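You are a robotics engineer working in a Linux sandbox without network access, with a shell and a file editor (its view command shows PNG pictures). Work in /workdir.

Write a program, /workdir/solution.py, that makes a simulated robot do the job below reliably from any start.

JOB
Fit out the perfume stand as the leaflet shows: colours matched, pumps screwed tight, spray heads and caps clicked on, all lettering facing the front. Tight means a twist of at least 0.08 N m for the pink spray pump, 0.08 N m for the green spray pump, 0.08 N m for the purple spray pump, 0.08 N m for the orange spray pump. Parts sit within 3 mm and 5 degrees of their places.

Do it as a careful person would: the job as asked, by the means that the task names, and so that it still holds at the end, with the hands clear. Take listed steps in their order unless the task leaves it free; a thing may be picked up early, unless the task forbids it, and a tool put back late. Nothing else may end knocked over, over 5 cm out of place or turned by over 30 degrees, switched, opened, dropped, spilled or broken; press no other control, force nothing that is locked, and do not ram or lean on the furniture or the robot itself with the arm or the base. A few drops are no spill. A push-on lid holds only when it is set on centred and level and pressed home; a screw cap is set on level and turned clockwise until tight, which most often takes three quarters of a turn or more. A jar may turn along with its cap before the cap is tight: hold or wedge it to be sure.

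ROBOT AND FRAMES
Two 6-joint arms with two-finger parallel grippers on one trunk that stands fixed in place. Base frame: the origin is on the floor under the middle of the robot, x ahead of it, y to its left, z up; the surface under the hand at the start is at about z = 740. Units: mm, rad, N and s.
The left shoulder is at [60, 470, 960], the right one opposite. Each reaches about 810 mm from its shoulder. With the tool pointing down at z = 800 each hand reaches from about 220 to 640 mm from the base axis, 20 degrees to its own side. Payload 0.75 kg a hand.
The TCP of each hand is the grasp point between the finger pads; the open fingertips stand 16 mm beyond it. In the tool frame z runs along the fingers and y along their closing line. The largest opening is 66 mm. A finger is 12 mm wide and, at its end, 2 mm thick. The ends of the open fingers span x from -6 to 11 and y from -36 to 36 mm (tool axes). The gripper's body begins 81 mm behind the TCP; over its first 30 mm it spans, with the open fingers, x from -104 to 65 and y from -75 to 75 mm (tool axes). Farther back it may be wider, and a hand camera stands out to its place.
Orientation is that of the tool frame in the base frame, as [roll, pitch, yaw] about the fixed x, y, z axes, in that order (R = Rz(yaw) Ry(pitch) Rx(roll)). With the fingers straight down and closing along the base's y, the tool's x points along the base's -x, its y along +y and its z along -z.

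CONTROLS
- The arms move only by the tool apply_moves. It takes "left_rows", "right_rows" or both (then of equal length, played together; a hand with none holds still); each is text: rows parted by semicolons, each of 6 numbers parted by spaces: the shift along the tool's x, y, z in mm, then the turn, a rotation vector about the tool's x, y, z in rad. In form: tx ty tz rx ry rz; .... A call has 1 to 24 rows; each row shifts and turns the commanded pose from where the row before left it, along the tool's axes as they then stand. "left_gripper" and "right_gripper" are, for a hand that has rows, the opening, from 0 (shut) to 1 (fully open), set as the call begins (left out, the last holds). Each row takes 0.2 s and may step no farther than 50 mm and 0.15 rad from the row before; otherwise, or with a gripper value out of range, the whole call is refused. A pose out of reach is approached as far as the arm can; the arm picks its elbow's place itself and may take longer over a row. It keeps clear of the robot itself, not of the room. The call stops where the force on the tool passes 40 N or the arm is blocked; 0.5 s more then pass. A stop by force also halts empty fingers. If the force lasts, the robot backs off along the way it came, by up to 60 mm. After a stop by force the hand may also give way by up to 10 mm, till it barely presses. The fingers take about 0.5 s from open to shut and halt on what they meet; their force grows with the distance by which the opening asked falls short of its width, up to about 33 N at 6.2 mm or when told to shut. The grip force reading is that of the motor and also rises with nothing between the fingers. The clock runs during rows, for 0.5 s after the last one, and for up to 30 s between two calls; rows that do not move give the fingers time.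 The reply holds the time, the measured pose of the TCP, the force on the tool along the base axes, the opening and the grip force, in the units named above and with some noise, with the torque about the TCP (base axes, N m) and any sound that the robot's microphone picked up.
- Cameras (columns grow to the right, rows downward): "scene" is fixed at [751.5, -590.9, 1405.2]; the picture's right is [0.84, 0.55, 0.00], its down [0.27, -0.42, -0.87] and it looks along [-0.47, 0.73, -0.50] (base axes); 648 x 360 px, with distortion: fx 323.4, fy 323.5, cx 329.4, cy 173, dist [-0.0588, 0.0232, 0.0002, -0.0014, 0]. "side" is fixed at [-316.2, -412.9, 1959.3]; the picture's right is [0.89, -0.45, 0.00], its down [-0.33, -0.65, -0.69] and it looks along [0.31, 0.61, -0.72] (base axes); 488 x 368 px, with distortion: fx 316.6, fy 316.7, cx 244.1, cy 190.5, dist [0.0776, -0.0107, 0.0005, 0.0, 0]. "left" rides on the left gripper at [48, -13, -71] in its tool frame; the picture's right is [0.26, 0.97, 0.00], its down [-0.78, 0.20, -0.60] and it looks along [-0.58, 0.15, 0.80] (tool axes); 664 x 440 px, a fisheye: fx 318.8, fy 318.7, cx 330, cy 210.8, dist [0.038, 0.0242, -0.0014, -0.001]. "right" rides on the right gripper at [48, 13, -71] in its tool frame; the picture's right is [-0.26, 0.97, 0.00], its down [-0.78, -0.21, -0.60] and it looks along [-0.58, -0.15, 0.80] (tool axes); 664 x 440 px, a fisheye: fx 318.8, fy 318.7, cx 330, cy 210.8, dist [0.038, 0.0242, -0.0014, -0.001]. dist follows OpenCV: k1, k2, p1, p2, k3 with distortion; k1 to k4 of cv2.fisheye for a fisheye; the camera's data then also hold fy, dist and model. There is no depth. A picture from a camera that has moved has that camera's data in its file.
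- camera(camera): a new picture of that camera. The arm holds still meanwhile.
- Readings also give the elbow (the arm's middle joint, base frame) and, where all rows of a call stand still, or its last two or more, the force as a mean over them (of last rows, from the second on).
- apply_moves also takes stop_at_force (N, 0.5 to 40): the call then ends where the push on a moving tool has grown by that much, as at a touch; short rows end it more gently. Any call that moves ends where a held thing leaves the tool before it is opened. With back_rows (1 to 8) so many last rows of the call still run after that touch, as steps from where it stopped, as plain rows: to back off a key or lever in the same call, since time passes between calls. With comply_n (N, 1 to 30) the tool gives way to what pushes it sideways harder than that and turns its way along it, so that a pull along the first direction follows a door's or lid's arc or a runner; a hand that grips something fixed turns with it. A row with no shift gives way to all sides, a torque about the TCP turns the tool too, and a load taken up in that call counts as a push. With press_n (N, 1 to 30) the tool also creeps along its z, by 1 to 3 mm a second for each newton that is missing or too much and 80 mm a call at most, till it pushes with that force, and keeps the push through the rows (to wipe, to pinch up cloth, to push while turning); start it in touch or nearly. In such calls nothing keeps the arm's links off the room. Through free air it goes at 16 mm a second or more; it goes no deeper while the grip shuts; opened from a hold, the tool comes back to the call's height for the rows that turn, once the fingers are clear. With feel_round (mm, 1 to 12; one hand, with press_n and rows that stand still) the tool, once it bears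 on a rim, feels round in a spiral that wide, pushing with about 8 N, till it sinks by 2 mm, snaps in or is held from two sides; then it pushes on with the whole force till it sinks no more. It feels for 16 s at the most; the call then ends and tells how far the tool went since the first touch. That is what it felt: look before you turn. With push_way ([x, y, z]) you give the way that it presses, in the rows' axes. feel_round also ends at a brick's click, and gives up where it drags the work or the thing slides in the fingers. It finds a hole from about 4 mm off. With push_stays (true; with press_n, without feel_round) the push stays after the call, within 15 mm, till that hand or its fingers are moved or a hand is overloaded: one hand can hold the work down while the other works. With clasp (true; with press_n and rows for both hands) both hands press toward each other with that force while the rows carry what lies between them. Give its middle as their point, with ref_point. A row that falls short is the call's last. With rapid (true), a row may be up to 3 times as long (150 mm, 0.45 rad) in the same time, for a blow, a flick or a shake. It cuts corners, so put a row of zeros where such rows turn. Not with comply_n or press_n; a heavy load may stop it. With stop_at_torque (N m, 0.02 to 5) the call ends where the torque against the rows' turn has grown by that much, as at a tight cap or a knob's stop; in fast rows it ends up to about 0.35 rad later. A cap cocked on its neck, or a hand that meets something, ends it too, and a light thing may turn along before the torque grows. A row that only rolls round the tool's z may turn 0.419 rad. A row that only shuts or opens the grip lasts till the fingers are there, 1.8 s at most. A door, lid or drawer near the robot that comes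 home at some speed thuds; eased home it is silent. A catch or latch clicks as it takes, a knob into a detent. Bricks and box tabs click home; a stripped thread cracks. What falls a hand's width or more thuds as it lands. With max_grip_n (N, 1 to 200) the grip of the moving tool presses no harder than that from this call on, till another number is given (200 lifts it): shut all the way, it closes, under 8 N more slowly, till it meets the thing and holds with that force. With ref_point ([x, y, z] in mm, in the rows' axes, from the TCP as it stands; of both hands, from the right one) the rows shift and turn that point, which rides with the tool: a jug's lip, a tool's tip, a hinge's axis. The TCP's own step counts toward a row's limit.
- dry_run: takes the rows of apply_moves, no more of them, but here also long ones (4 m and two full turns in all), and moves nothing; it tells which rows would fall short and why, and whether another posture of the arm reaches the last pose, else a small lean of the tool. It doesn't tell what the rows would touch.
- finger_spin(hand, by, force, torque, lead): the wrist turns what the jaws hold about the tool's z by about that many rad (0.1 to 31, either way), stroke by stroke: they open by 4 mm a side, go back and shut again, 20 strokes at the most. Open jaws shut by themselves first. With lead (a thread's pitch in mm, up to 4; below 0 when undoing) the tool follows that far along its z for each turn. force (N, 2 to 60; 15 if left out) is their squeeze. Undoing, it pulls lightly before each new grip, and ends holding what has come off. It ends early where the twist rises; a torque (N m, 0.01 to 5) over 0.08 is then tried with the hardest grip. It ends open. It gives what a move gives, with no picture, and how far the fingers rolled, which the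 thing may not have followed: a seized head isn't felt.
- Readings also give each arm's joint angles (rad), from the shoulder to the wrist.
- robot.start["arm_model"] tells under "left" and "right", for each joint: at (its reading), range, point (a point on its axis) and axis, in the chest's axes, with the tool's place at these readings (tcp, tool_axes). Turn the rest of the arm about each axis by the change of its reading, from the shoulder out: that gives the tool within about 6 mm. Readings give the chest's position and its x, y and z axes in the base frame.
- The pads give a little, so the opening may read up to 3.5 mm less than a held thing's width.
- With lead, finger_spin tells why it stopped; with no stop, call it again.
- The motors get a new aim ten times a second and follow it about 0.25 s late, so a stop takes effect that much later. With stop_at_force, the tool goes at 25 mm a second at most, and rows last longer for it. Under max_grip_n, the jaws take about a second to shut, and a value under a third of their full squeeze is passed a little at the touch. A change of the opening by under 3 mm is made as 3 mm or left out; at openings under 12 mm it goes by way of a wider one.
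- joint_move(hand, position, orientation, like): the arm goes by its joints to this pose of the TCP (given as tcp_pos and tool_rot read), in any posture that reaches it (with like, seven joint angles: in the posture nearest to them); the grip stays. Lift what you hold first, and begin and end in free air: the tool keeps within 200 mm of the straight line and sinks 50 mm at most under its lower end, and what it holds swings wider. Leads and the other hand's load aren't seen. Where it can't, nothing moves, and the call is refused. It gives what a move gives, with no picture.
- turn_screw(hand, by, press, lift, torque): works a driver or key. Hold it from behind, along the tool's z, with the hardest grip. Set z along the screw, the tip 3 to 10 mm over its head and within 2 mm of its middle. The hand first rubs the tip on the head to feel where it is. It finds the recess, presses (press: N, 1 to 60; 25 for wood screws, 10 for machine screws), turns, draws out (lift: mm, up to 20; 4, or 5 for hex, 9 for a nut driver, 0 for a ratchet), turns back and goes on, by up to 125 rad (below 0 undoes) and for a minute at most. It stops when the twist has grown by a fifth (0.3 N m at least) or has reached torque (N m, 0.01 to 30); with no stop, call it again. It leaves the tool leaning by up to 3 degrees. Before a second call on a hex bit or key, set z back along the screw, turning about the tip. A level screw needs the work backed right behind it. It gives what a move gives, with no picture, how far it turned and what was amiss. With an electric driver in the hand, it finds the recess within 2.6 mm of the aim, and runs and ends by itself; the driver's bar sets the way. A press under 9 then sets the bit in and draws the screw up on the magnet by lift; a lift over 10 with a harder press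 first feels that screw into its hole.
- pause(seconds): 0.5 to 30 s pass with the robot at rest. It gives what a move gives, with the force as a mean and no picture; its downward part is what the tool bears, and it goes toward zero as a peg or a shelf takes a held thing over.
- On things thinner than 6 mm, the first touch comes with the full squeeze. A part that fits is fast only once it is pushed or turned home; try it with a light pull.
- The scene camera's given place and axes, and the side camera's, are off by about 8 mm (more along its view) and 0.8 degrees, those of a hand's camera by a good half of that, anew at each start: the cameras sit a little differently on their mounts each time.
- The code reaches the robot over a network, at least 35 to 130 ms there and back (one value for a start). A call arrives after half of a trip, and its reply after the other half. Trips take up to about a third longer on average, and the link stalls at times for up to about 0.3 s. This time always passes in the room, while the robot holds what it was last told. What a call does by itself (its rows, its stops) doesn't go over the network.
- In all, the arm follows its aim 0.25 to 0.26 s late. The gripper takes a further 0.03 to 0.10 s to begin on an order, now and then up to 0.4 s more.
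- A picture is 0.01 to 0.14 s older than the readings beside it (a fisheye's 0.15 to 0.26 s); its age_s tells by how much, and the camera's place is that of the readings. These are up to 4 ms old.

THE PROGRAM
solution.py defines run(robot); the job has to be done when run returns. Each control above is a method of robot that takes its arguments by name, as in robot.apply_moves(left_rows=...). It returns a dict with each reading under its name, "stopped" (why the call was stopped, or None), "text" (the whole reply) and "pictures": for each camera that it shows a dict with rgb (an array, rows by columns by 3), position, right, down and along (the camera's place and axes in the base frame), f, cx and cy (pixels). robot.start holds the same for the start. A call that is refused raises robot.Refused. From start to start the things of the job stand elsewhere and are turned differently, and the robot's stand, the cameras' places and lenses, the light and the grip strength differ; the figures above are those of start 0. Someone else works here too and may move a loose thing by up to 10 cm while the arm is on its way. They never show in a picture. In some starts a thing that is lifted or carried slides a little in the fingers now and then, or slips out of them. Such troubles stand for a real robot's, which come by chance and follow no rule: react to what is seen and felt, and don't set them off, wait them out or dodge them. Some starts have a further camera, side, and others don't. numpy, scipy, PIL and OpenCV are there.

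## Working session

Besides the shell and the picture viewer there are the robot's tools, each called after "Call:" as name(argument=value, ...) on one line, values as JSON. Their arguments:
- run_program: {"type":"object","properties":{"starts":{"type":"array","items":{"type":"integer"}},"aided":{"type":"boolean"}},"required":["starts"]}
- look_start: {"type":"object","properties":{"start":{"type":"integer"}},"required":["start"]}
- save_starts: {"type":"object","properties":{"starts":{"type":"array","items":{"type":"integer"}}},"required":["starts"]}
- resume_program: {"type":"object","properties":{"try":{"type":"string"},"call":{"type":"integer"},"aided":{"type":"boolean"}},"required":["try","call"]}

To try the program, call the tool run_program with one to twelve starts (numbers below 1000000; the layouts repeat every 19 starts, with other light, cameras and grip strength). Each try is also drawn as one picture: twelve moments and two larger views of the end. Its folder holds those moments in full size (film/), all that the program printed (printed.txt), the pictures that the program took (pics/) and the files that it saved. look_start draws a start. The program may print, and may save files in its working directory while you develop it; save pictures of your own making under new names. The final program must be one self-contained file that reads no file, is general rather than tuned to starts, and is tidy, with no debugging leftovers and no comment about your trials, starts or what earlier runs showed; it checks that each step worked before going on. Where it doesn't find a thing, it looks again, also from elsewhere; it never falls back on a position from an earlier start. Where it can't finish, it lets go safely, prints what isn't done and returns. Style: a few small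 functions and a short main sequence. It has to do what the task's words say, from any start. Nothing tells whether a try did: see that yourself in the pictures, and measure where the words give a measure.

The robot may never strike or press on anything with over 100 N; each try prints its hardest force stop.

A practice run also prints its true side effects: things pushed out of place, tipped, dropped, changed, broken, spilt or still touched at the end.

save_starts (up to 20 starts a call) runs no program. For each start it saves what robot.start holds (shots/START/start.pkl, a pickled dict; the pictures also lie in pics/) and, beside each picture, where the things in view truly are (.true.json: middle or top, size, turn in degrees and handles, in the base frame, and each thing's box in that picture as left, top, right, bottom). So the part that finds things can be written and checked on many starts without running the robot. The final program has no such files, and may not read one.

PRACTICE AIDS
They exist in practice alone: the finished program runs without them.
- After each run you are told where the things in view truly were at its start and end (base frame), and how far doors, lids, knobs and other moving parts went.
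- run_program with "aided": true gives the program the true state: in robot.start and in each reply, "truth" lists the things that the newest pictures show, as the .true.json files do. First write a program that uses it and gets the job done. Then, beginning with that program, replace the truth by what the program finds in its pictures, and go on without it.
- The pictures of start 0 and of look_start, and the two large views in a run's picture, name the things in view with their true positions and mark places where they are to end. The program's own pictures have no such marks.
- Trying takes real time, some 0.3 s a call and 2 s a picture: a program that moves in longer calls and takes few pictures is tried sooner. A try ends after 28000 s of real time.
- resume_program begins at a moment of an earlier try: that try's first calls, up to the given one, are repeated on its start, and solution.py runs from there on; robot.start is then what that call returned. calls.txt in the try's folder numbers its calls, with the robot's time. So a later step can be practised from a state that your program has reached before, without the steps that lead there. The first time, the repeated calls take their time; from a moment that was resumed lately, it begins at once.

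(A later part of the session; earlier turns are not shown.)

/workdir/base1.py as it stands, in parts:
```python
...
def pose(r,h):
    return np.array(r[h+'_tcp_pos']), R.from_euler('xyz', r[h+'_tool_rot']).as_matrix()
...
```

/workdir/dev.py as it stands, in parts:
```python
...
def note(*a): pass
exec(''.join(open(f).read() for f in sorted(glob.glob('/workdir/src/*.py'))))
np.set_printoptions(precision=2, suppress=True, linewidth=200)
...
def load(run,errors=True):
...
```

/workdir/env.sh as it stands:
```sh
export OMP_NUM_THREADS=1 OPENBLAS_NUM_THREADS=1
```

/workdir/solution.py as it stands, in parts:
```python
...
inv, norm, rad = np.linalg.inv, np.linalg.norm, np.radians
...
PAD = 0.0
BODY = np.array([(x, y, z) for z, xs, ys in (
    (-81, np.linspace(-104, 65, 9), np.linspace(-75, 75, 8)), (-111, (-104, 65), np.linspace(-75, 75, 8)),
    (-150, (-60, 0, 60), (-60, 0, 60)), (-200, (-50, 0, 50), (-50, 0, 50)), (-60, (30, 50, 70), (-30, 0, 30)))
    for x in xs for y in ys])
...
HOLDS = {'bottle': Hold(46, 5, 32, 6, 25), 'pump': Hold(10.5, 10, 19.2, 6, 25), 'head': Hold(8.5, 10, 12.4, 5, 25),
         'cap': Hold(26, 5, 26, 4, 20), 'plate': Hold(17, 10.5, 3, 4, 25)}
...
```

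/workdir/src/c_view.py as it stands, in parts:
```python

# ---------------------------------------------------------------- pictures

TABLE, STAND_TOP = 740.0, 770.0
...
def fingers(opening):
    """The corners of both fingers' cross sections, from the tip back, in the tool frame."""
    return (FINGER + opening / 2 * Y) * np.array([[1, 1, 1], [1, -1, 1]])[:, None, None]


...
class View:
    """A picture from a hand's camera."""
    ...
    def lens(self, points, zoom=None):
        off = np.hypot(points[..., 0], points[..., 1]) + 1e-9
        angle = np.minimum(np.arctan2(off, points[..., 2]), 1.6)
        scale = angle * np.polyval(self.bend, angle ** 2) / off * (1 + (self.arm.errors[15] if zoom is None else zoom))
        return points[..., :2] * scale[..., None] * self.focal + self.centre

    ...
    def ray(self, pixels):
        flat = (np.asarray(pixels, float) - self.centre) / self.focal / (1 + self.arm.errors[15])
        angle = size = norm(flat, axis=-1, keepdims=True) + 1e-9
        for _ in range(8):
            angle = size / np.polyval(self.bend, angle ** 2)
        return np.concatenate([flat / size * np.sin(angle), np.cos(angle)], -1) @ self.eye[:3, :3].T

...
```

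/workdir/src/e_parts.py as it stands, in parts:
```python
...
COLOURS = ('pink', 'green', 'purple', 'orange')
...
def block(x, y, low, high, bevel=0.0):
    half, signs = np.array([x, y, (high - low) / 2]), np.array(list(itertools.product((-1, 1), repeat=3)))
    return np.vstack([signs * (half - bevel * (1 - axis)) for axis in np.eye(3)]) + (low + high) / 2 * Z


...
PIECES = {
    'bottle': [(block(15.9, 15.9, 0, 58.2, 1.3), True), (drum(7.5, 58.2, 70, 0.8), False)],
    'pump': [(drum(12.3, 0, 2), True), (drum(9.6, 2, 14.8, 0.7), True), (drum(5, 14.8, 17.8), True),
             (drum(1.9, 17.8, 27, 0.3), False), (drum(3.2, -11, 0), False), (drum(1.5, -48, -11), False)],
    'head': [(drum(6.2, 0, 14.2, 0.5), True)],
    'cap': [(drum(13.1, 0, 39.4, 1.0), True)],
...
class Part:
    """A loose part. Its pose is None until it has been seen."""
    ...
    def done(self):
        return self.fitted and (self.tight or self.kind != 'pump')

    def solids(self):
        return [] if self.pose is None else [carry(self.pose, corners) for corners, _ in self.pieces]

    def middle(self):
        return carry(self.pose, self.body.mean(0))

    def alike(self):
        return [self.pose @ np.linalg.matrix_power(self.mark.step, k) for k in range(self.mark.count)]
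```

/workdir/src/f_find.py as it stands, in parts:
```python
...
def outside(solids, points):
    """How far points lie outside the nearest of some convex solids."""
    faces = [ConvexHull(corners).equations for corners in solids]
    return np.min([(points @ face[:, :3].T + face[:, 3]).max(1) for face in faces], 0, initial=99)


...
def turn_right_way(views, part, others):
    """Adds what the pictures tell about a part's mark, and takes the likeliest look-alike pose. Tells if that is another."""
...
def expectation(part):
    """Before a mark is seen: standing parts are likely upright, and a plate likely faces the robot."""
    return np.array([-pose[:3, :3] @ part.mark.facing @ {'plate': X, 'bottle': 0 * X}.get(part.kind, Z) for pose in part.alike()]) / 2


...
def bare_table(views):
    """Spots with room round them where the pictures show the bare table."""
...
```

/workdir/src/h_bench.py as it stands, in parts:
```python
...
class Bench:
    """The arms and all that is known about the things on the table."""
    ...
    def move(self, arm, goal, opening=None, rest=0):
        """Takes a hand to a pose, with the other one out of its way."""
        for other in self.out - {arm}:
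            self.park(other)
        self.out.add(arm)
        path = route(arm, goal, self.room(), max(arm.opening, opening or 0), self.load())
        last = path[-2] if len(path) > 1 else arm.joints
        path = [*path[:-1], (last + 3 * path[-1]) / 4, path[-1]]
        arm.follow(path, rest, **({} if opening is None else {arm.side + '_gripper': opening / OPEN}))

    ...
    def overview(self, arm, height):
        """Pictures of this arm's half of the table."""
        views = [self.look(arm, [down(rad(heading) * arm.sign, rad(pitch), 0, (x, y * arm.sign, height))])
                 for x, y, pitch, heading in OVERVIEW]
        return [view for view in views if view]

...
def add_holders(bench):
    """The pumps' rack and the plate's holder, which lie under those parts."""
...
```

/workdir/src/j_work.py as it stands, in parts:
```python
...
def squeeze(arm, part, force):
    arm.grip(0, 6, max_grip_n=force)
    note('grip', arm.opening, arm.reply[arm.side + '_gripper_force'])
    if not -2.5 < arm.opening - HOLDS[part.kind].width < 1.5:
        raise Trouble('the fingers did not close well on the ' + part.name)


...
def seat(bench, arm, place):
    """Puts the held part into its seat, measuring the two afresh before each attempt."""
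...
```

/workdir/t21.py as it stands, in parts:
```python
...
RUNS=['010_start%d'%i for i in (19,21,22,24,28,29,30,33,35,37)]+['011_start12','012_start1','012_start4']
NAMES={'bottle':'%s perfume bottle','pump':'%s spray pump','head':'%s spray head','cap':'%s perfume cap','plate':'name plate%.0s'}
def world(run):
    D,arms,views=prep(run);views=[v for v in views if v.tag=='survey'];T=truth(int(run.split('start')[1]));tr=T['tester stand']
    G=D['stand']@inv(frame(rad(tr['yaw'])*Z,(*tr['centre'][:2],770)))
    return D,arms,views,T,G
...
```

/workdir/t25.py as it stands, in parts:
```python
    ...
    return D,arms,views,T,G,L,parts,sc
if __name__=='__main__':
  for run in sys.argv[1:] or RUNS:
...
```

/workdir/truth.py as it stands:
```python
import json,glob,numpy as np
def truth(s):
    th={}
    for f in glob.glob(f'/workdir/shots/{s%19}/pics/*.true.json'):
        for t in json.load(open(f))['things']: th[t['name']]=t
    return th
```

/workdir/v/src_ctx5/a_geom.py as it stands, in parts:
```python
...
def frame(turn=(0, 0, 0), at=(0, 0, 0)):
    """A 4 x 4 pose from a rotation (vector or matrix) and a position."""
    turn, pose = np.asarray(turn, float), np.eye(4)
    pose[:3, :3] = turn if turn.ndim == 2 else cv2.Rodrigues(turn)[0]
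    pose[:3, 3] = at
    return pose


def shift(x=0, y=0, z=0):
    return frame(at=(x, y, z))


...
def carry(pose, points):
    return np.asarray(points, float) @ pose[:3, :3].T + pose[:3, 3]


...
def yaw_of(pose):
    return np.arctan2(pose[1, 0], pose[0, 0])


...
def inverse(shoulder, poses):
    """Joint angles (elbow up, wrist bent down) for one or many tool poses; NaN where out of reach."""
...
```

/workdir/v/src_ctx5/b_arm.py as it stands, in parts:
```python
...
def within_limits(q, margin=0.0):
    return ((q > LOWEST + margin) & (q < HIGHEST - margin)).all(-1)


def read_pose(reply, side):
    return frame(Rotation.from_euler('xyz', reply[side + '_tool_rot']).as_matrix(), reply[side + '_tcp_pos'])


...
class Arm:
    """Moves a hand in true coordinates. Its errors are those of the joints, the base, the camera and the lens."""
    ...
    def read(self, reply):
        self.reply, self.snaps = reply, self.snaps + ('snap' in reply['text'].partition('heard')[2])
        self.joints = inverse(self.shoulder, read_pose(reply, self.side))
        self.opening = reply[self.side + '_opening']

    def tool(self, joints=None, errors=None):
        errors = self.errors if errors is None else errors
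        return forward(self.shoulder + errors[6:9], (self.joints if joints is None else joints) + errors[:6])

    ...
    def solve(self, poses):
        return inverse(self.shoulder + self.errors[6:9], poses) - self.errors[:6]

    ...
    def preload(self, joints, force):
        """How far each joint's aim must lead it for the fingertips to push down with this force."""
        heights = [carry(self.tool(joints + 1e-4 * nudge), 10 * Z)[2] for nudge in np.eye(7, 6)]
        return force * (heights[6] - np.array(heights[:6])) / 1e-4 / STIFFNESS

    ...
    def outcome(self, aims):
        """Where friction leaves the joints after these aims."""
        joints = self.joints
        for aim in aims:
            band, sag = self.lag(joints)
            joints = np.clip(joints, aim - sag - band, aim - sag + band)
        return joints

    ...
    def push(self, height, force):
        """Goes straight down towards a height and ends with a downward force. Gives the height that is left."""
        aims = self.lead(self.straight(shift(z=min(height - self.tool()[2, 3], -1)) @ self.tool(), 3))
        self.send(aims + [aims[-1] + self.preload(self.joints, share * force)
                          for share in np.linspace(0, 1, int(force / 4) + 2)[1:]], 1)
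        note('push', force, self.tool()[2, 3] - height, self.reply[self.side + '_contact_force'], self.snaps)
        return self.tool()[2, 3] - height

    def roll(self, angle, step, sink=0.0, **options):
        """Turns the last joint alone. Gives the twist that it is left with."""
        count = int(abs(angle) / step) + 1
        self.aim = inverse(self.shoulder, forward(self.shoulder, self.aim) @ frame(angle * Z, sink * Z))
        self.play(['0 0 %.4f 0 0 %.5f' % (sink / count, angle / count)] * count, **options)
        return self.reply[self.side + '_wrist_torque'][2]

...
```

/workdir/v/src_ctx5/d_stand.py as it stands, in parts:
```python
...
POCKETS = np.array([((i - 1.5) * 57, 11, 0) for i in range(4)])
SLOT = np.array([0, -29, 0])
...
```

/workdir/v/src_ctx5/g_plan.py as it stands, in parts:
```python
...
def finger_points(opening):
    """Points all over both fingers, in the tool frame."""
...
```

```bash
cd /workdir && . ./env.sh && cat > exp/log.py <<'EOF'


import pickle, traceback, time, os
np.set_printoptions(precision=2, suppress=True, linewidth=250)
DBG = []
DEV = {'views': [], 'log': [], 'calls': 0, 'time': 0, 'truth': {}, 'path': '.'}
def note(*a):
    if DBG and a[0] not in ('glide', 'lead'):
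        DEV['log'].append(('DBG', list(DBG))); DBG.clear()
    DEV['log'].append((DEV['calls'], DEV['time'], len(DEV['views']), a))
    fmt = lambda x: '%.2f' % x if isinstance(x, (float, np.floating)) else '(' + ' '.join(map(fmt, x)) + ')' if isinstance(x, (tuple, list)) else str(x)
    with open(DEV['path'] + '/trace.txt', 'a') as f: f.write('c%d t%.0f v%d ' % (DEV['calls'], DEV['time'], len(DEV['views'])) + ' '.join(map(fmt, a)) + '\n')
class Spy:
    def __init__(s, robot): s.robot, s.start, s.Refused = robot, robot.start, robot.Refused
    def apply_moves(s, **k):
        r = s.robot.apply_moves(**k); DEV['calls'] += 1; DEV['time'] = r['time']
        extra = [l for l in r['text'].split('\n') if l and not l.startswith(('time', 'left', 'right', 'chest'))]
        if extra or r['stopped']: note('TEXT', r['stopped'], ' '.join(extra))
        DEV.setdefault('moves', []).append((DEV['calls'], k, {x: v for x, v in r.items() if x not in ('pictures', 'truth')}))
        return r
    def camera(s, **k):
        r = s.robot.camera(**k); DEV['calls'] += 1
        DEV['truth'] = {**DEV['truth'], **{t['name']: t for t in r.get('truth') or []}}
        return r
_view_init = View.__init__
def _init(self, arm, picture=None):
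    picture = picture or arm.robot.camera(camera=arm.side)['pictures'][arm.side]
    _view_init(self, arm, picture)
    self.index = len(DEV['views']); b = DEV['bench']
    DEV['views'].append(dict(side=arm.side, joints=arm.joints, opening=arm.opening, errors=arm.errors.copy(), tag='survey' if b.floor > TABLE else 'work', time=DEV['time'],
        truth=DEV['truth'], stand=b.stand, hold=b.hold, held=b.held and b.held.name, poses={p.name: (p.pose, p.fitted) for p in b.parts.values()},
        picture={**picture, 'rgb': cv2.imencode('.webp', picture['rgb'], [cv2.IMWRITE_WEBP_QUALITY, 97])[1]}))
View.__init__ = _init
_bench_init = Bench.__init__
def _binit(self, robot):
    _bench_init(self, robot); DEV['bench'] = self
Bench.__init__ = _binit
def dump(robot):
    b = DEV['bench']
    D = {k: v for k, v in DEV.items() if k != 'bench'}
    D.update(start=dict(robot.start), errors=[a.errors for a in b.arms], white=[a.white for a in b.arms], fixtures=b.fixtures, bare=b.bare, holes=b.holes, holder=b.holder)
    D['log'] = [x if x[0] == 'DBG' else (*x[:3], tuple(str(y) if isinstance(y, Exception) else y for y in x[3])) for x in D['log']]
    pickle.dump(D, open(DEV['path'] + '/dev.pkl', 'wb'))
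_survey = survey
def survey(bench):
    _survey(bench); DEV['stand'] = bench.stand; note('SURVEYED', len(bench.bare), 'cpu', time.process_time())
_run = run
def run(robot):
    try: _run(Spy(robot))
    except Exception: note('CRASH', traceback.format_exc()); raise
    finally:
        note('END', 'cpu', time.process_time(), [p.name for p in DEV['bench'].parts.values() if not p.done()]); dump(robot)
EOF
cat > sim.py <<'EOF'
# crude stand-in world with a renderer, for offline checks of the logic
import glob,sys,pickle,os,shutil
from truth import truth
exec(''.join(open(f).read() for f in sorted(glob.glob('/workdir/src/*.py'))+['/workdir/exp/log.py']))
NAMES={'bottle':'%s perfume bottle','pump':'%s spray pump','head':'%s spray head','cap':'%s perfume cap','plate':'name plate%.0s'}
HEIGHT={'bottle':(0,70),'pump':(-48,27),'head':(0,14),'cap':(0,39.4),'plate':(0,22)}
RGB={'pink':(215,80,130),'green':(50,150,70),'purple':(110,60,170),'orange':(220,95,30),'gold':(200,160,60)}
def faces(c): return np.unique(ConvexHull(c).equations.round(4),axis=0).astype(np.float32)
FACES={k:[faces(c[::2] if len(c)>100 and 0 else c) for c,_ in v] for k,v in PIECES.items()}
class Refused(Exception): pass
class World:
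    Refused=Refused
    def __init__(s,n,mishaps=False):
        s.start=st=pickle.load(open(f'/workdir/shots/{n%19}/start.pkl','rb'));st['text']='';T=truth(n);s.rng=np.random.default_rng(n);s.t=0;s.mishaps=mishaps
        s.arms={h:Arm(s,h) for h in('left','right')}
        s.cmd={h:read_pose(st,h) for h in s.arms};s.op={h:66. for h in s.arms};s.held=None;s.force=0;s.twist=0
        t=T['tester stand'];s.stand=frame(rad(t['yaw'])*Z,(*t['centre'][:2],770));s.parts={}
        g=T['green spray pump'];G=frame(rad(g['yaw']+90)*Z,(*g['centre'][:2],0))
        T['orange perfume cap']=dict(centre=carry(G,(-75,135,767.7)),yaw=0,tilt=0);T['orange spray head']=dict(centre=carry(G,(-140,90,755)),yaw=0,tilt=0)
        for k in STEPS:
            for c in COLOURS if k!='plate' else ['gold']:
                t=T[NAMES[k]%c];p=Part(k,c);p.pose=frame(rad(t['yaw'])*Z,t['centre'])@frame(rad(t['tilt'])*X)@frame(s.rng.integers(4)*np.pi/2*Z*(t['tilt']>5))@shift(z=-sum(HEIGHT[k])/2);p.snapped=False;s.parts[k,c]=p
        P=s.parts['plate','gold'].pose
        s.fix=[(carry(G,block(15,89,740,801)+[0,67.5,0]),(150,150,150)),(carry(G,block(90,95,740,748)+[-70,67.5,0]),(120,125,130)),(carry(P,block(66,9,-9,8)),(140,140,140))]
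        s.holes=[carry(G,(0,45*i,801)) for i in range(4)];s.holder=P
        foot=shift(s.stand[0,3]+200,s.stand[1,3]);s.leaflet=[carry(foot, block(70 - 0.18 * z, 235, TABLE, TABLE + z + 15) + (64 + 0.18 * z) * X) for z in range(0, 300, 15)]
        s.rays={};s.warned=set()
    def warn(s,*a):
        if a[:2] not in s.warned: note('!!SIM',*a)
        s.warned.add(a[:2])
    def floor_for(s,p):
        """lowest z of the part's origin here"""
        o=p.pose[:3,3];low=(carry(p.pose,p.corners)-o)[:,2].min();up=p.pose[2,2]>.98;seat=None
        if p.kind in('bottle','plate'):
            spots=[s.stand@shift(*q) for q in (POCKETS if p.kind=='bottle' else [SLOT])]+([s.holder@shift(z=9)] if p.kind=='plate' else [])
            for q in spots:
                d=carry(inv(q),carry(p.pose,np.zeros(3)))
                if up and abs(d[1])<1.5 and abs(d[0])<2: return q[2,3]+SEATS[p.kind][0],q@shift(z=SEATS[p.kind][0])
        else:
            b=s.parts['bottle',p.colour].pose
            if up and norm((o-b[:3,3])[:2])<2 and b[2,2]>.9:
                h={'pump':63-4.8*min(p.turned/THREAD,1),'head':77.7+6.5*(not p.snapped),'cap':59.9+1.5*(not p.snapped)}[p.kind]
                return b[2,3]+h,b@shift(z=h)
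            if up and norm((o-b[:3,3])[:2])<12 and b[2,2]>.9: return b[2,3]+SEATS[p.kind][0]+SEATS[p.kind][1],None
            for q in s.holes:
                if up and p.kind=='pump' and norm((o-q)[:2])<3: return 801,shift(*q)
        d=carry(inv(s.stand),o)
        if abs(d[0])<120 and abs(d[1])<42: return 770-low,None
        for c,_ in s.fix:
            if outside([c],np.array([[o[0],o[1],744]]))[0]<0: return c[:,2].max()-low,None
        return 740-low,None
    def drop(s):
        h,p,hold=s.held;s.held=None;z,seat=s.floor_for(p)
        if p.pose[2,3]-z>4: s.warn('fell',p.name,p.pose[2,3]-z)
        ang=np.degrees(np.arccos(p.pose[2,2].clip(-1,1)))
        if ang<15: p.pose=frame(yaw_of(p.pose)*Z,p.pose[:3,3])
        p.pose[2,3]=z
        if seat is not None: p.pose[:3,3]=seat[:3,3]
        if seat is not None and p.kind in('bottle','plate'): p.pose=seat@frame(np.round(yaw_of(inv(seat)@p.pose)/np.pi*2)*np.pi/2*Z)
    def apply_moves(s,**k):
        text='';stopped=None;s.t+=.5
        for h,a in s.arms.items():
            if h+'_rows' not in k: continue
            rows=k[h+'_rows'].split(';');assert 1<=len(rows)<=24;s.t+=.2*len(rows)
            if h+'_gripper' in k:
                w=k[h+'_gripper']*66;assert 0<=w<=66.001;T=a.tool()
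                if w<s.op[h] and not(s.held and s.held[0]==h):
                    for p in s.parts.values():
                        H=HOLDS[p.kind];c=carry(inv(T)@p.pose,H.height*Z)
                        if abs(c[1])<s.op[h]/2 and abs(c[0]-PAD)<(25 if p.kind=='plate' else 8) and abs(c[2]-H.depth)<6 and w<H.width:
                            note('   sim grasp',p.name,c-[PAD,0,H.depth]);s.seated=s.floor_for(p)[1] is not None and p.kind=='pump' and p.pose[2,3]>803
                            s.held=h,p,shift(y=-c[1])@inv(T)@p.pose;w=H.width-.6;break
                elif s.held and s.held[0]==h:
                    if w>HOLDS[s.held[1].kind].width: s.drop()
                    else: w=s.op[h]
                s.op[h]=w
            for row in rows:
                v=np.array(row.split(),float);assert norm(v[:3])<=50 and (norm(v[3:])<=.15 or (abs(v[5])<=.419 and not v[3:5].any())),row
                s.cmd[h]=s.cmd[h]@frame(v[3:],v[:3]);aim=inverse(a.shoulder,s.cmd[h])
                if np.isnan(aim).any() or not within_limits(aim,-.12): s.warn('limits',str(np.round(aim,1)));s.cmd[h]=a.tool();continue
                a.joints=a.outcome([aim+s.rng.normal(0,.0004,6)]);s.force=0
                if s.held and s.held[0]==h:
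                    _,p,hold=s.held
                    if s.seated and abs(v[5])>.05 and not v[3:5].any():
                        p.turned+=v[5];s.twist=.21 if p.turned>THREAD else .08;p.pose[2,3]=s.floor_for(p)[0];s.held=h,p,inv(a.tool())@p.pose;continue
                    p.pose=a.tool()@hold;z,seat=s.floor_for(p);pen=z-p.pose[2,3]
                    if pen>0:
                        s.force=pen*10/ -(a.tool(a.joints+a.preload(a.joints,10))[2,3]-a.tool()[2,3])
                        if s.force>12 and seat is not None and p.kind in('head','cap') and not p.snapped: p.snapped=True;text='heard: snap';z=s.floor_for(p)[0];pen=max(z-p.pose[2,3],0)
                        if s.force>30: s.warn('force',p.name,s.force)
                        a.joints=a.solve(shift(z=pen)@a.tool());p.pose=a.tool()@hold
                    if s.mishaps and not s.seated and p.pose[2,3]-z>30 and s.rng.random()<.004:
                        s.held=None;p.pose=frame(s.rng.uniform(0,6)*Z,p.pose[:3,3])@frame(np.pi/2*X*(p.kind!='plate'));p.pose[2,3]=s.floor_for(p)[0];s.op[h]=0;stopped='the held thing left the tool';note('   sim slip',p.name,p.pose[:3,3]);break
                T=a.tool();pts=carry(T,np.vstack([finger_points(s.op[h]),BODY]))
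                if pts[:,2].min()<740: s.warn('table',str(int(s.t)),pts[:,2].min())
                for p in s.parts.values():
                    if (not s.held or p is not s.held[1]) and norm(p.middle()-T[:3,3])<200:
                        for name,q in (('finger',pts),)+((('load',carry(s.held[1].pose,s.held[1].corners)),) if s.held and s.held[1].colour!=p.colour else ()):
                            l=carry(inv(p.pose),q);l=l[norm(l,axis=1)<90]
                            if len(l):
                                d=min((l@f[:,:3].T+f[:,3]).max(1).min() for f in FACES[p.kind])
                                if d<-.8: s.warn(name+' hits',p.name,d)
        r={'stopped':stopped,'time':s.t,'text':text}
        for h,a in s.arms.items():
            P=a.tool();r[h+'_tcp_pos']=P[:3,3];r[h+'_tool_rot']=Rotation.from_matrix(P[:3,:3]).as_euler('xyz');r[h+'_opening']=s.op[h];r[h+'_gripper_force']=0;r[h+'_contact_force']=[0,0,s.force];r[h+'_wrist_torque']=[0,0,s.twist]
        return r
    def camera(s,camera):
        a=s.arms[camera];a.opening=s.op[camera];pic=dict(s.start['pictures'][camera]);v=View.__new__(View);_view_init(v,a,pic);H,W=pic['rgb'].shape[:2];K=2
        if camera not in s.rays: s.rays[camera]=(v.ray((np.stack(np.meshgrid(np.arange(W*K),np.arange(H*K)),-1)+.5)/K-.5)@v.eye[:3,:3]).astype(np.float32)
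        R=s.rays[camera];img=np.empty((H*K,W*K,3),np.float32);img[:]=(205,175,125);dep=np.full((H*K,W*K),1e9,np.float32)
        def solid(pose,corners,F,shade):
            M=inv(pose)@v.eye;c=carry(inv(M),corners)
            if (c[:,2]<=0).all(): return
            px=v.lens(np.vstack([c,(c+c[::-1])/2,(c+np.roll(c,1,0))/2,(c+np.roll(c,2,0))/2,(c+np.roll(c,4,0))/2]))*K;lo=np.clip(px.min(0)-14,0,(W*K,H*K)).astype(int);hi=np.clip(px.max(0)+14,0,(W*K,H*K)).astype(int)
            if (hi<=lo).any(): return
            sl=np.s_[lo[1]:hi[1],lo[0]:hi[0]];d=R[sl]@M[:3,:3].T.astype(np.float32);o=M[:3,3].astype(np.float32);h=F[:,:3]@o+F[:,3]
            tin=np.zeros(d.shape[:2],np.float32);tout=np.full(d.shape[:2],1e9,np.float32);face=np.zeros(d.shape[:2],int)
            for i,f in enumerate(F):
                dn=d@f[:3]
                with np.errstate(all='ignore'): t=-h[i]/dn
                if h[i]>0: t=np.where(dn<0,t,1e9);face[t>tin]=i;tin=np.maximum(tin,t)
                else: tout=np.minimum(tout,np.where(dn>0,t,1e9))
            m=(tin<tout)&(tin<dep[sl])&(tin<1e8)
            n=F[face[m],:3];col=shade(o+d[m]*tin[m][:,None],n)*(.78+.22*(n@pose[:3,:3].T)@[.3,.35,.89])[:,None]
            img[sl][m]=col;dep[sl][m]=tin[m]
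        def stand(p,n):
            hole=(n[:,2]>.9)&((abs((p[:,0]+114)%57-28.5)<16.5)&(abs(p[:,1]-11)<16.5)&(abs(p[:,0])<110)|(abs(p[:,0])<60.4)&(abs(p[:,1]+29)<1.6))
            return np.where(hole[:,None],50,150)*np.ones(3)
        c=block(120,42.5,-30,0);solid(s.stand,c,faces(c),stand)
        for c,col in s.fix: solid(np.eye(4),c,faces(c),lambda p,n:np.tile(col,(len(p),1)))
        for P in s.parts.values():
            def shade(p,n):
                col=np.tile(np.array(RGB[P.colour] if painted else (225,225,225),float),(len(p),1))
                if P.kind=='bottle': col[(n[:,1]<-.9)&(p[:,2]>35)&(p[:,2]<55)&(abs(p[:,0])<13)]=230
                if P.kind in('cap','head'): col[(n[:,2]<-.9)&(norm(p[:,:2],axis=1)<HOLDS[P.kind].width*.3)]*=.4
                if P.kind=='plate': col[(n[:,1]<-.9)&(p[:,2]>10)&(p[:,2]<17)&(p[:,0]%7<3)]*=.4
                return col
            for (c,painted),F in zip(P.pieces,FACES[P.kind]): solid(P.pose,c,F,shade)
        for fg in fingers(s.op[camera]):
            c=np.vstack(fg[:2]);solid(a.tool(),c,faces(c),lambda p,n:np.full((len(p),3),40))
        pic['rgb']=(cv2.resize(img,(W,H),interpolation=cv2.INTER_AREA)+s.rng.normal(0,2,(H,W,1))).clip(0,255).astype('u1');s.t+=.1
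        return {'pictures':{camera:pic}}
    def verdict(s):
        bad=[]
        for (k,c),p in s.parts.items():
            i=0 if k=='plate' else COLOURS.index(c);goal=s.stand@shift(*(SLOT-9*Z if k=='plate' else POCKETS[i]+Z*{'bottle':-20,'pump':38.2,'head':57.7,'cap':39.9}[k]))
            d=inv(goal)@p.pose
            if norm(d[:3,3])>1 or (k in('bottle','plate') and d[0,0]<.99): bad.append((p.name,d[:3,3].round(1)))
        return bad
def quick_survey(bench):
    w=WORLD;bench.stand=w.stand.copy();bench.fixtures+=w.leaflet;bench.views=[v for a in bench.arms for v in bench.overview(a,1000)];bench.bare=bare_table(bench.views)
    for k,p in bench.parts.items():
        p.pose=shift(*w.rng.normal(0,.7,3))@w.parts[k].pose;p.last=p.middle()
        if p.kind=='bottle': p.pose=p.alike()[w.rng.integers(4)]
        p.evidence=expectation(p);turn_right_way(bench.views,p,bench.solids(p))
    add_holders(bench);bench.floor=TABLE
if __name__=='__main__':
    for n in map(int,sys.argv[2:]):
        DEV.update(views=[],log=[],calls=0,path='/workdir/v/sim%d'%n);shutil.rmtree(DEV['path'],ignore_errors=True);os.makedirs(DEV['path'])
        WORLD=World(n,'m' in sys.argv[1]);t0=time.time()
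        if 'q' in sys.argv[1]: _survey=quick_survey
        run(WORLD);print(n,'calls',DEV['calls'],'views',len(DEV['views']),'sim s',round(WORLD.t),'cpu',round(time.time()-t0),'BAD',WORLD.verdict(),'WARN',WORLD.warned,flush=True)
EOF
timeout 500 python sim.py q 12; head -50 v/sim12/trace.txt
```

```text
the green bottle does not go into its seat
the green bottle does not go into its seat
the purple bottle does not go into its seat
the purple bottle does not go into its seat
the green bottle does not go into its seat
the green bottle does not go into its seat
the pink pump does not go into its seat
the pink head does not go into its seat
the pink head does not go into its seat
the green head does not go into its seat
the green head does not go into its seat
the purple head does not go into its seat
the purple head does not go into its seat
the orange head does not go into its seat
the orange head does not go into its seat
the pink head does not go into its seat
the pink head does not go into its seat
the green head does not go into its seat
the green head does not go into its seat
the purple head does not go into its seat
the purple head does not go into its seat
the orange head does not go into its seat
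the orange head does not go into its seat
the pink head does not go into its seat
the pink head does not go into its seat
the green head does not go into its seat
the green head does not go into its seat
the purple head does not go into its seat
the purple head does not go into its seat
the orange head does not go into its seat
the orange head does not go into its seat
the pink head does not go into its seat
the pink head does not go into its seat
the green head does not go into its seat
the green head does not go into its seat
the purple head does not go into its seat
the purple head does not go into its seat
the orange head does not go into its seat
the orange head does not go into its seat
the gold plate does not go into its seat
Not done: pink head, green head, purple head, orange head, pink cap, green cap, purple cap, orange cap
12 calls 3982 views 718 sim s 4490 cpu 214 BAD [('pink head', array([-76.5, -16.1, -87.7])), ('green head', array([ 45.5, -93. , -87.7])), ('purple head', array([ 75.2, -88.5, -87.7])), ('orange head', array([ 14.3,  79.9, -87.7])), ('pink cap', array([365.5,  60.8, -62.6])), ('green cap', array([264.7,  50.7, -62.6])), ('purple cap', array([295.4,  71. , -62.6])), ('orange cap', array([106.8,  40.6, -61.9]))] WARN {('finger hits', 'green pump'), ('force', 'orange pump'), ('finger hits', 'purple pump'), ('finger hits', 'orange bottle'), ('force', 'green pump'), ('load hits', 'orange bottle'), ('finger hits', 'green bottle'), ('finger hits', 'orange pump'), ('load hits', 'green bottle'), ('finger hits', 'purple bottle'), ('finger hits', 'pink bottle'), ('finger hits', 'pink pump')}
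c26 t38 v12 SURVEYED 62 cpu 4.73
c30 t49 v13 inspect pink bottle True [ 1.   -1.19 -2.94 -0.13]
c30 t49 v13 plan 9.00
c30 t49 v13 TRANSFER pink bottle left lean [30. 30.] False [385. 400. 740.]
c35 t62 v15 locate pink bottle [1.03 0.2  1.  ] [-0.02  0.01 -0.01] [0.82]
c37 t65 v15 lead [ 0.56 -0.8  10.1 ]
c38 t66 v15 glide [-1.47  4.9  -5.69] [-0.06  0.81 -0.36]
c39 t67 v15 glide [-1.91 -4.23 -4.8 ] [0.34 0.21 0.24]
c40 t67 v15 glide [-0.72 -0.11 -3.24] [-0.08 -0.12  0.02]
c40 t67 v15    sim grasp pink bottle [-0.07 -0.12 -0.12]
c41 t69 v15 grip 31.40 0
c44 t74 v16 hold pink bottle [-0.73 -0.03  0.06] [ 0.38  0.01 -0.04] [1.] 31.40
c45 t75 v16 lead [ 0.71 -0.3  10.42]
c46 t76 v16 glide [-6.33  1.19 -6.81] [-0.21  0.12 -0.33]
c47 t77 v16 glide [ 3.87 -1.07 -0.95] [ 0.08 -0.12 -0.18]
c48 t77 v16 glide [ 0.65  0.6  -1.95] [ 0.25 -0.13  0.23]
c49 t78 v16 push 2 0.11 (0 0 2.23) 0
c52 t82 v16 plan 0.80
c52 t82 v16 TRANSFER pink bottle left lean [0.51 0.  ] True [437.95  37.83 750.  ]
c56 t87 v18 locate pink bottle [0.21 0.15 0.05] [0.08 0.25 0.02] [0.84]
c58 t89 v18 lead [ 0.5  -0.1   9.99]
c59 t90 v18 glide [-0.62  0.12 -4.95] [ 0.58 -0.24  0.39]
c60 t91 v18 glide [-0.28  2.08 -3.56] [-0.42  0.23 -0.3 ]
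c61 t92 v18 glide [ 4.12 -2.93  0.83] [-0.1   0.01 -0.09]
c61 t92 v18    sim grasp pink bottle [-0.08 -0.01 -0.08]
c62 t93 v18 grip 31.40 0
c68 t103 v20 hold pink bottle [-0.12 -0.03  0.05] [-0.12  0.24 -0.05] [0.99] 31.40
c68 t103 v20 hold pink bottle [ 0.02  0.04 -0.06] [ 0.09  0.03 -0.03] [1.] 31.40
c68 t103 v20 stand [-0.03 -0.18  0.4 ] [-0.04  0.01 -0.03] 0.93 246
c70 t104 v21 hold pink bottle [-0.   -0.01 -0.  ] [-0.06  0.05 -0.1 ] [1.] 31.40
c71 t105 v21 lead [ 1.14 -0.67 10.48]
c72 t106 v21 glide [-3.66 -1.64 -4.81] [-0.42 -0.03 -0.22]
c73 t107 v21 glide [ 2.67  2.36 -3.63] [-0.34  0.12 -0.33]
c74 t107 v21 glide [ 1.75 -1.73  2.31] [ 0.18 -0.05 -0.19]
c75 t108 v21 glide [ -1.5    1.76 -10.79] [0.38 0.13 0.02]
c76 t109 v21 glide [ -0.15   0.21 -12.01] [-0.25  0.13  0.06]
c77 t110 v21 push 3 -0.43 (0 0 2.40) 0
c81 t114 v22 stack pink bottle [-0.01  0.34 -0.32] 1.00 1.00 169
c83 t119 v23 inspect green bottle True [ 1.13 -2.94 -0.41  0.  ]
c83 t119 v23 plan 2.00
c83 t119 v23 TRANSFER green bottle left lean [10. 10.] True [425.12 -17.89 750.4 ]
c87 t122 v25 locate green bottle [-0.95 -0.18  1.5 ] [-0.03 -0.08  0.11] [0.74]
c89 t125 v25 lead [ 1.03 -0.59 10.22]
c90 t126 v25 glide [-1.73 -0.24 -5.18] [-0.43  0.34 -0.25]
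c91 t127 v25 glide [ 3.18 -2.99 -0.05] [-0.12  0.1   0.16]
c92 t127 v25 glide [ 0.44 -0.8  -1.88] [-0.09 -0.29 -0.09]
c92 t127 v25    sim grasp green bottle [ 0.2   0.2  -0.24]
c93 t129 v25 grip 31.40 0
c98 t137 v27 hold green bottle [0.37 0.02 0.21] [ 0.17 -0.01 -0.32] [1.] 31.40
c98 t137 v27 hold green bottle [-0.01  0.    0.02] [ 0.02 -0.02 -0.  ] [1.] 31.40
```

```bash
cd /workdir && sed -n 50,110p v/sim12/trace.txt; grep -n -E "SIM|TRANSFER|SCREW|TROUBLE" v/sim12/trace.txt | head -70
```

```text
c98 t137 v27 hold green bottle [-0.01  0.    0.02] [ 0.02 -0.02 -0.  ] [1.] 31.40
c98 t137 v27 stand [ 0.04 -0.04 -0.13] [0.04 0.03 0.09] 1.00 260
c100 t138 v28 hold green bottle [-0.02 -0.01  0.  ] [-0.04  0.08 -0.04] [1.] 31.40
c101 t139 v28 lead [ 0.18 -0.75  9.99]
c102 t140 v28 glide [ 2.47  2.67 -4.36] [-0.09 -0.25  0.08]
c103 t140 v28 glide [-0.01  0.51 -3.89] [-0.06 -0.2   0.4 ]
c104 t141 v28 glide [ 0.06  0.26 -2.19] [ 0.34 -0.05  0.29]
c105 t142 v28 glide [ 0.16  0.3  -7.47] [ 0.53  0.7  -0.33]
c106 t143 v28 glide [  0.56   0.71 -11.65] [0.47 0.33 0.24]
c107 t144 v28 push 3 19.92 (0 0 14.31) 0
c113 t150 v30 hold green bottle [ 0.03  0.   -0.02] [ 0.01 -0.06 -0.01] [1.] 31.40
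c113 t150 v30 hold green bottle [-0.01  0.    0.01] [ 0.03 -0.02  0.04] [1.] 31.40
c113 t150 v30 stand [ 0.   -0.01 -0.02] [ 0.04  0.03 -0.  ] 1.00 261
c115 t151 v31 hold green bottle [-0.02 -0.01 -0.  ] [-0.03  0.08 -0.03] [1.] 31.40
c116 t152 v31 lead [ 0.27 -0.31  9.43]
c117 t153 v31 glide [-0.37  0.36 -4.41] [ 0.16 -0.3   0.43]
c118 t153 v31 glide [ 0.5   0.9  -3.63] [-0.15  0.08  0.08]
c119 t154 v31 glide [ 1.54  1.04 -1.89] [-0.3   0.24 -0.4 ]
c120 t155 v31 glide [ 0.53  0.57 -6.79] [ 0.14 -0.26  0.08]
c121 t156 v31 glide [ -0.13   0.2  -12.07] [0.68 0.07 0.6 ]
c122 t157 v31 push 3 19.95 (0 0 14.02) 0
c128 t163 v33 hold green bottle [ 0.03  0.   -0.02] [-0.   -0.06 -0.01] [1.] 31.40
c128 t163 v33 hold green bottle [-0.01  0.    0.02] [ 0.03 -0.02  0.04] [1.] 31.40
c128 t163 v33 stand [-0.   -0.01  0.02] [ 0.04  0.03 -0.  ] 1.00 261
c130 t164 v34 hold green bottle [-0.02 -0.01  0.  ] [-0.03  0.08 -0.03] [1.] 31.40
c131 t165 v34 lead [ 0.34 -0.82 10.36]
c132 t166 v34 glide [ 2.45  2.73 -4.39] [0.33 0.28 0.03]
c133 t167 v34 glide [-3.09 -1.92 -4.18] [ 0.18  0.4  -0.33]
c134 t167 v34 glide [ 0.81 -1.94  2.33] [-0.11  0.14 -0.43]
c135 t168 v34 glide [ 1.52  3.23 -9.58] [-0.19 -0.04  0.08]
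c136 t170 v34 glide [  0.14   0.89 -13.21] [ 0.17 -0.22  0.35]
c137 t171 v34 push 3 19.93 (0 0 13.95) 0
c143 t176 v36 hold green bottle [ 0.03  0.   -0.02] [ 0.   -0.06 -0.01] [1.] 31.40
c143 t176 v36 hold green bottle [-0.01  0.    0.01] [ 0.03 -0.02  0.04] [1.] 31.40
c143 t176 v36 stand [ 0.  0. -0.] [ 0.04  0.03 -0.  ] 1.00 261
c145 t177 v37 hold green bottle [-0.02 -0.01  0.  ] [-0.03  0.08 -0.03] [1.] 31.40
c146 t178 v37 lead [ 0.59 -0.39 10.05]
c147 t179 v37 glide [-3.56 -1.7  -5.04] [-0.32  0.49 -0.71]
c148 t180 v37 glide [ 1.22 -1.97  1.06] [-0.34 -0.48 -0.46]
c149 t180 v37 glide [ 2.31  2.91 -1.63] [-0.42 -0.1  -0.05]
c150 t181 v37 glide [-0.42  0.93 -9.79] [ 0.47 -0.04  0.2 ]
c151 t182 v37 glide [ -0.05   0.68 -13.18] [0.33 0.32 0.66]
c152 t184 v37 push 3 19.95 (0 0 14.19) 0
c154 t186 v37 TROUBLE the green bottle does not go into its seat 
c158 t192 v38 hold green bottle [ 0.02  0.01 -0.01] [ 0.02 -0.1   0.04] [1.] 31.40
c159 t193 v38 lead [ 0.69 -0.68 10.54]
c160 t194 v38 glide [-3.49  5.27 -8.93] [-0.36  0.04 -0.27]
c161 t194 v38 glide [ 4.53 -1.64  0.23] [0.42 0.01 0.11]
c162 t195 v38 glide [-2.11 -1.86 -1.83] [ 0.28  0.18 -0.1 ]
c163 t196 v38 push 2 -0.05 (0 0 1.30) 0
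c166 t200 v38 plan 1.30
c166 t200 v38 TRANSFER green bottle right lean [5.03 5.  ] True [425.12 -17.91 750.27]
c172 t212 v40 locate green bottle [ 0.07  0.1  -0.13] [ 0.   -0.04  0.08] [0.81]
c174 t215 v40 lead [ 0.53  0.32 10.23]
c175 t216 v40 glide [-3.36  0.98 -5.25] [ 0.15 -0.35 -0.8 ]
c176 t217 v40 glide [0.87 2.46 1.33] [0.39 0.35 0.93]
c177 t217 v40 glide [-1.17 -2.02 -4.58] [-0.27 -0.01 -0.08]
c177 t217 v40    sim grasp green bottle [-0.19 -0.12 -0.23]
c178 t219 v40 grip 31.40 0
c183 t226 v42 hold green bottle [-0.28 -0.04  0.09] [0.14 0.04 0.27] [1.] 31.40
c183 t226 v42 hold green bottle [0.   0.02 0.01] [ 0.09 -0.05  0.13] [1.] 31.40
4:c30 t49 v13 TRANSFER pink bottle left lean [30. 30.] False [385. 400. 740.]
19:c52 t82 v16 TRANSFER pink bottle left lean [0.51 0.  ] True [437.95  37.83 750.  ]
41:c83 t119 v23 TRANSFER green bottle left lean [10. 10.] True [425.12 -17.89 750.4 ]
93:c154 t186 v37 TROUBLE the green bottle does not go into its seat 
101:c166 t200 v38 TRANSFER green bottle right lean [5.03 5.  ] True [425.12 -17.91 750.27]
154:c240 t282 v52 TROUBLE the green bottle does not go into its seat 
162:c252 t296 v53 TRANSFER purple bottle left lean [30. 30.] True [412.28 -73.01 750.16]
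218:c328 t377 v67 TROUBLE the purple bottle does not go into its seat 
226:c340 t389 v68 TRANSFER purple bottle left lean [29.95 30.  ] True [412.13 -73.93 750.13]
281:c415 t468 v82 TROUBLE the purple bottle does not go into its seat 
289:c429 t492 v83 TRANSFER orange bottle left lean [0. 0.] False [265.   0. 740.]
304:c451 t518 v86 TRANSFER orange bottle right lean [0.56 0.  ] True [ 399.36 -129.01  750.28]
325:c480 t554 v92 TRANSFER green bottle right lean [0.36 0.  ] True [425.16 -17.53 750.12]
377:c551 t621 v106 TROUBLE the green bottle does not go into its seat 
385:c563 t634 v107 TRANSFER green bottle right lean [0.21 0.  ] True [425.15 -17.68 750.19]
438:c635 t700 v121 TROUBLE the green bottle does not go into its seat 
446:c647 t714 v122 TRANSFER purple bottle right lean [14.62 15.  ] True [412.3  -73.21 750.18]
454:c659 t735 v124 !!SIM load hits orange bottle -2.22
491:c707 t779 v134 TRANSFER green bottle right lean [0.54 0.  ] True [425.13 -17.54 750.22]
537:c768 t838 v146 TRANSFER pink pump right lean [20.   20.05] True [438.06  38.3  812.82]
607:c853 t919 v160 TROUBLE the pink pump does not go into its seat 
621:c871 t940 v161 TRANSFER pink pump right lean [19.63 19.85] True [437.95  37.84 812.99]
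690:c956 t1019 v176 SCREW pink pump left 0
705:c976 t1060 v179 TRANSFER green pump right lean [5.   4.94] True [425.05 -17.97 812.83]
727:c1003 t1096 v184 !!SIM force green pump 34.61
745:c1026 t1116 v188 SCREW green pump right 0
760:c1044 t1148 v191 TRANSFER purple pump right lean [0.   0.01] True [412.27 -73.36 812.61]
784:c1075 t1181 v197 SCREW purple pump right 0
799:c1093 t1212 v200 TRANSFER orange pump right lean [0.   0.06] True [ 399.44 -128.94  812.91]
821:c1119 t1241 v205 !!SIM force orange pump 49.44
839:c1142 t1261 v209 SCREW orange pump right 0
854:c1160 t1293 v212 TRANSFER pink head right lean [20.   19.89] True [438.16  37.95 827.87]
872:c1184 t1325 v217 !!SIM finger hits pink bottle -1.81
874:c1185 t1327 v217 !!SIM finger hits green bottle -4.86
875:c1185 t1327 v217 !!SIM finger hits green pump -2.57
876:c1185 t1327 v217 !!SIM load hits green bottle -1.66
914:c1233 t1382 v226 TROUBLE the pink head does not go into its seat 
922:c1245 t1394 v227 TRANSFER pink head left lean [0.24 0.25] True [438.    37.88 827.58]
940:c1268 t1425 v232 !!SIM finger hits pink pump -1.50
979:c1317 t1482 v241 TROUBLE the pink head does not go into its seat 
987:c1329 t1494 v242 TRANSFER green head right lean [5.   4.96] True [425.2  -17.82 827.33]
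1006:c1354 t1528 v247 !!SIM finger hits purple bottle -4.85
1007:c1354 t1528 v247 !!SIM finger hits purple pump -2.05
1045:c1402 t1585 v256 TROUBLE the green head does not go into its seat 
1053:c1414 t1597 v257 TRANSFER green head right lean [5.03 4.88] True [425.21 -17.66 827.34]
1112:c1488 t1681 v271 TROUBLE the green head does not go into its seat 
1120:c1500 t1694 v272 TRANSFER purple head right lean [0.   0.04] True [412.41 -73.36 827.18]
1176:c1571 t1778 v286 TROUBLE the purple head does not go into its seat 
1184:c1583 t1791 v287 TRANSFER purple head right lean [0.07 0.07] True [412.36 -73.24 827.58]
1241:c1655 t1871 v301 TROUBLE the purple head does not go into its seat 
1249:c1667 t1883 v302 TRANSFER orange head right lean [0.   0.06] True [ 399.57 -128.86  827.26]
1268:c1690 t1909 v307 !!SIM finger hits orange bottle -2.55
1305:c1735 t1959 v316 !!SIM finger hits orange pump -0.85
1307:c1738 t1963 v316 TROUBLE the orange head does not go into its seat 
1315:c1750 t1976 v317 TRANSFER orange head right lean [0.3  0.09] True [ 399.53 -128.74  827.3 ]
1371:c1821 t2053 v331 TROUBLE the orange head does not go into its seat 
1379:c1833 t2065 v332 TRANSFER pink head left lean [0.5  0.26] True [438.14  37.89 827.66]
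1435:c1905 t2152 v346 TROUBLE the pink head does not go into its seat 
1443:c1917 t2165 v347 TRANSFER pink head left lean [4.32 4.75] True [438.02  37.82 827.56]
1499:c1988 t2247 v361 TROUBLE the pink head does not go into its seat 
1507:c2000 t2259 v362 TRANSFER green head right lean [4.96 4.85] True [425.22 -17.74 827.4 ]
1563:c2072 t2352 v376 TROUBLE the green head does not go into its seat 
1571:c2084 t2364 v377 TRANSFER green head right lean [5.02 4.85] True [425.22 -17.65 827.34]
1629:c2157 t2448 v391 TROUBLE the green head does not go into its seat 
1637:c2169 t2461 v392 TRANSFER purple head right lean [0.66 0.08] True [412.38 -73.22 827.52]
1693:c2240 t2540 v406 TROUBLE the purple head does not go into its seat 
1701:c2252 t2553 v407 TRANSFER purple head right lean [0.2  0.09] True [412.37 -73.23 827.58]
1757:c2323 t2632 v421 TROUBLE the purple head does not go into its seat 
1765:c2335 t2645 v422 TRANSFER orange head right lean [0.28 0.1 ] True [ 399.53 -128.77  827.2 ]
1821:c2406 t2722 v436 TROUBLE the orange head does not go into its seat 
```

```bash
cd /workdir && . ./env.sh && python - <<'EOF'
s=open('sim.py').read()
a=s.index("                    p.pose=a.tool()@hold;z,seat=s.floor_for(p);pen")
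b=s.index("                    if s.mishaps and not s.seated")
s=s[:a]+'''                    was=p.pose;p.pose=a.tool()@hold;z,seat=s.floor_for(p)
                    if seat is None and s.inside is not None and p.pose[2,3]<s.inside[1]: q=p.pose;p.pose=s.inside[0].copy();z,seat=s.floor_for(p);p.pose=q
                    s.inside=None if seat is None else (seat,seat[2,3]+(SEATS[p.kind][1] if p.kind!='head' else 2.5))
                    pen=z-p.pose[2,3]
                    if pen>0:
                        pre=a.preload(a.joints,1);give=(a.tool()@hold)[2,3]-(a.tool(a.joints+pre)@hold)[2,3];s.force=pen/give
                        if s.force>12 and seat is not None and p.kind in('head','cap') and not p.snapped: p.snapped=True;text='heard: snap';z-={'head':6.5,'cap':1.5}[p.kind];pen=max(z-p.pose[2,3],0)
                        if s.force>30: s.warn('force',p.name,s.force)
                        a.joints=a.joints-pre*pen/give;p.pose=a.tool()@hold
'''+s[b:]
s=s.replace("s.rays={};","s.inside=None;s.rays={};")
s=s.replace("h,p,hold=s.held;s.held=None;z,seat=s.floor_for(p)","h,p,hold=s.held;s.held=None\n        if s.inside is not None and p.pose[2,3]<s.inside[1]: p.pose[:2,3]=s.inside[0][:2,3]\n        s.inside=None;z,seat=s.floor_for(p)")
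open('sim.py','w').write(s)
EOF
(timeout 550 python sim.py q 12 0 1 2 3 > v/o1.txt 2>&1 & timeout 550 python sim.py q 9 10 11 18 4 > v/o2.txt 2>&1; wait); cat v/o1.txt v/o2.txt | cut -c1-400 | uniq -c
```

```text
      8 no hand can take it there
      1 Not done: gold plate
      1 12 calls 664 views 131 sim s 847 cpu 41 BAD [('gold plate', array([-213.2, -128. ,  -12. ]))] WARN set()
      1 the purple head is not in its seat
      7 the purple head is not to be seen
      1 the right hand cannot look there
      8 no hand can take it there
      1 Not done: purple head, purple cap, gold plate
      1 0 calls 860 views 222 sim s 1223 cpu 65 BAD [('purple cap', array([-337. ,   80. ,  -62.6])), ('gold plate', array([276.4,  13.5, -12. ]))] WARN set()
      8 no hand can take it there
      1 Not done: gold plate
      1 1 calls 631 views 125 sim s 831 cpu 38 BAD [('gold plate', array([-191. , -179.2,  -12. ]))] WARN set()
     16 no hand can take it there
      1 Not done: purple cap, gold plate
      1 2 calls 692 views 127 sim s 923 cpu 48 BAD [('purple cap', array([-393.4,  -15.7,  -48.9])), ('gold plate', array([203.2, 184.3, -12. ]))] WARN set()
     16 no hand can take it there
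      1 Not done: orange bottle, orange pump, orange head, orange cap, gold plate
      1 3 calls 506 views 98 sim s 675 cpu 34 BAD [('orange bottle', array([-193.4, -124. ,    6. ])), ('orange pump', array([140.5, 157.7,  -6.7])), ('orange head', array([153.8,  11.3, -79.7])), ('orange cap', array([ 87. ,  53.5, -61.9])), ('gold plate', array([-186.5, -145.8,  -12. ]))] WARN set()
     16 no hand can take it there
      1 the right hand finds no free way
      8 no hand can take it there
      1 Not done: purple bottle, pink pump, purple pump, pink head, purple head, pink cap, purple cap, gold plate
      1 9 calls 444 views 81 sim s 583 cpu 38 BAD [('purple bottle', array([-226.7,   62.7,    6. ])), ('pink pump', array([303. ,  21.2, -48.8])), ('purple pump', array([145.2,  60.9,  -6.7])), ('pink head', array([410.7, -47.1, -79.7])), ('purple head', array([250.3, -68.8, -79.7])), ('pink cap', array([357.2,  -4.1, -62.6])), ('purple cap', array([287.9,   1.2, -62.6])), ('gold plate', array([-252.2, -
     16 no hand can take it there
      1 Not done: purple pump, purple head, purple cap, gold plate
      1 10 calls 577 views 110 sim s 776 cpu 35 BAD [('purple pump', array([ 38.2, 137.3, -56.8])), ('purple head', array([206.5, 166.4, -79.7])), ('purple cap', array([185.7, 242.7, -62.6])), ('gold plate', array([ -66.5, -216.7,  -12. ]))] WARN set()
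     10 no hand can take it there
      1 the orange head is not in its seat
      7 the orange head is not to be seen
      1 Not done: purple pump, purple head, orange head, purple cap, orange cap
      1 11 calls 787 views 209 sim s 1132 cpu 65 BAD [('purple pump', array([-201.5,   40.6,  -47.4])), ('purple head', array([-273.7,  162.8,  -79.7])), ('purple cap', array([-332.2,  108.8,  -62.6])), ('orange cap', array([-257.4,   78.3,  -61.9]))] WARN set()
      8 no hand can take it there
      1 Not done: gold plate
      1 18 calls 649 views 131 sim s 828 cpu 38 BAD [('gold plate', array([ 181.7, -218.3,  -12. ]))] WARN set()
      8 no hand can take it there
      1 Not done: gold plate
      1 4 calls 603 views 123 sim s 771 cpu 34 BAD [('gold plate', array([-294.,  -75.,  -12.]))] WARN set()
```

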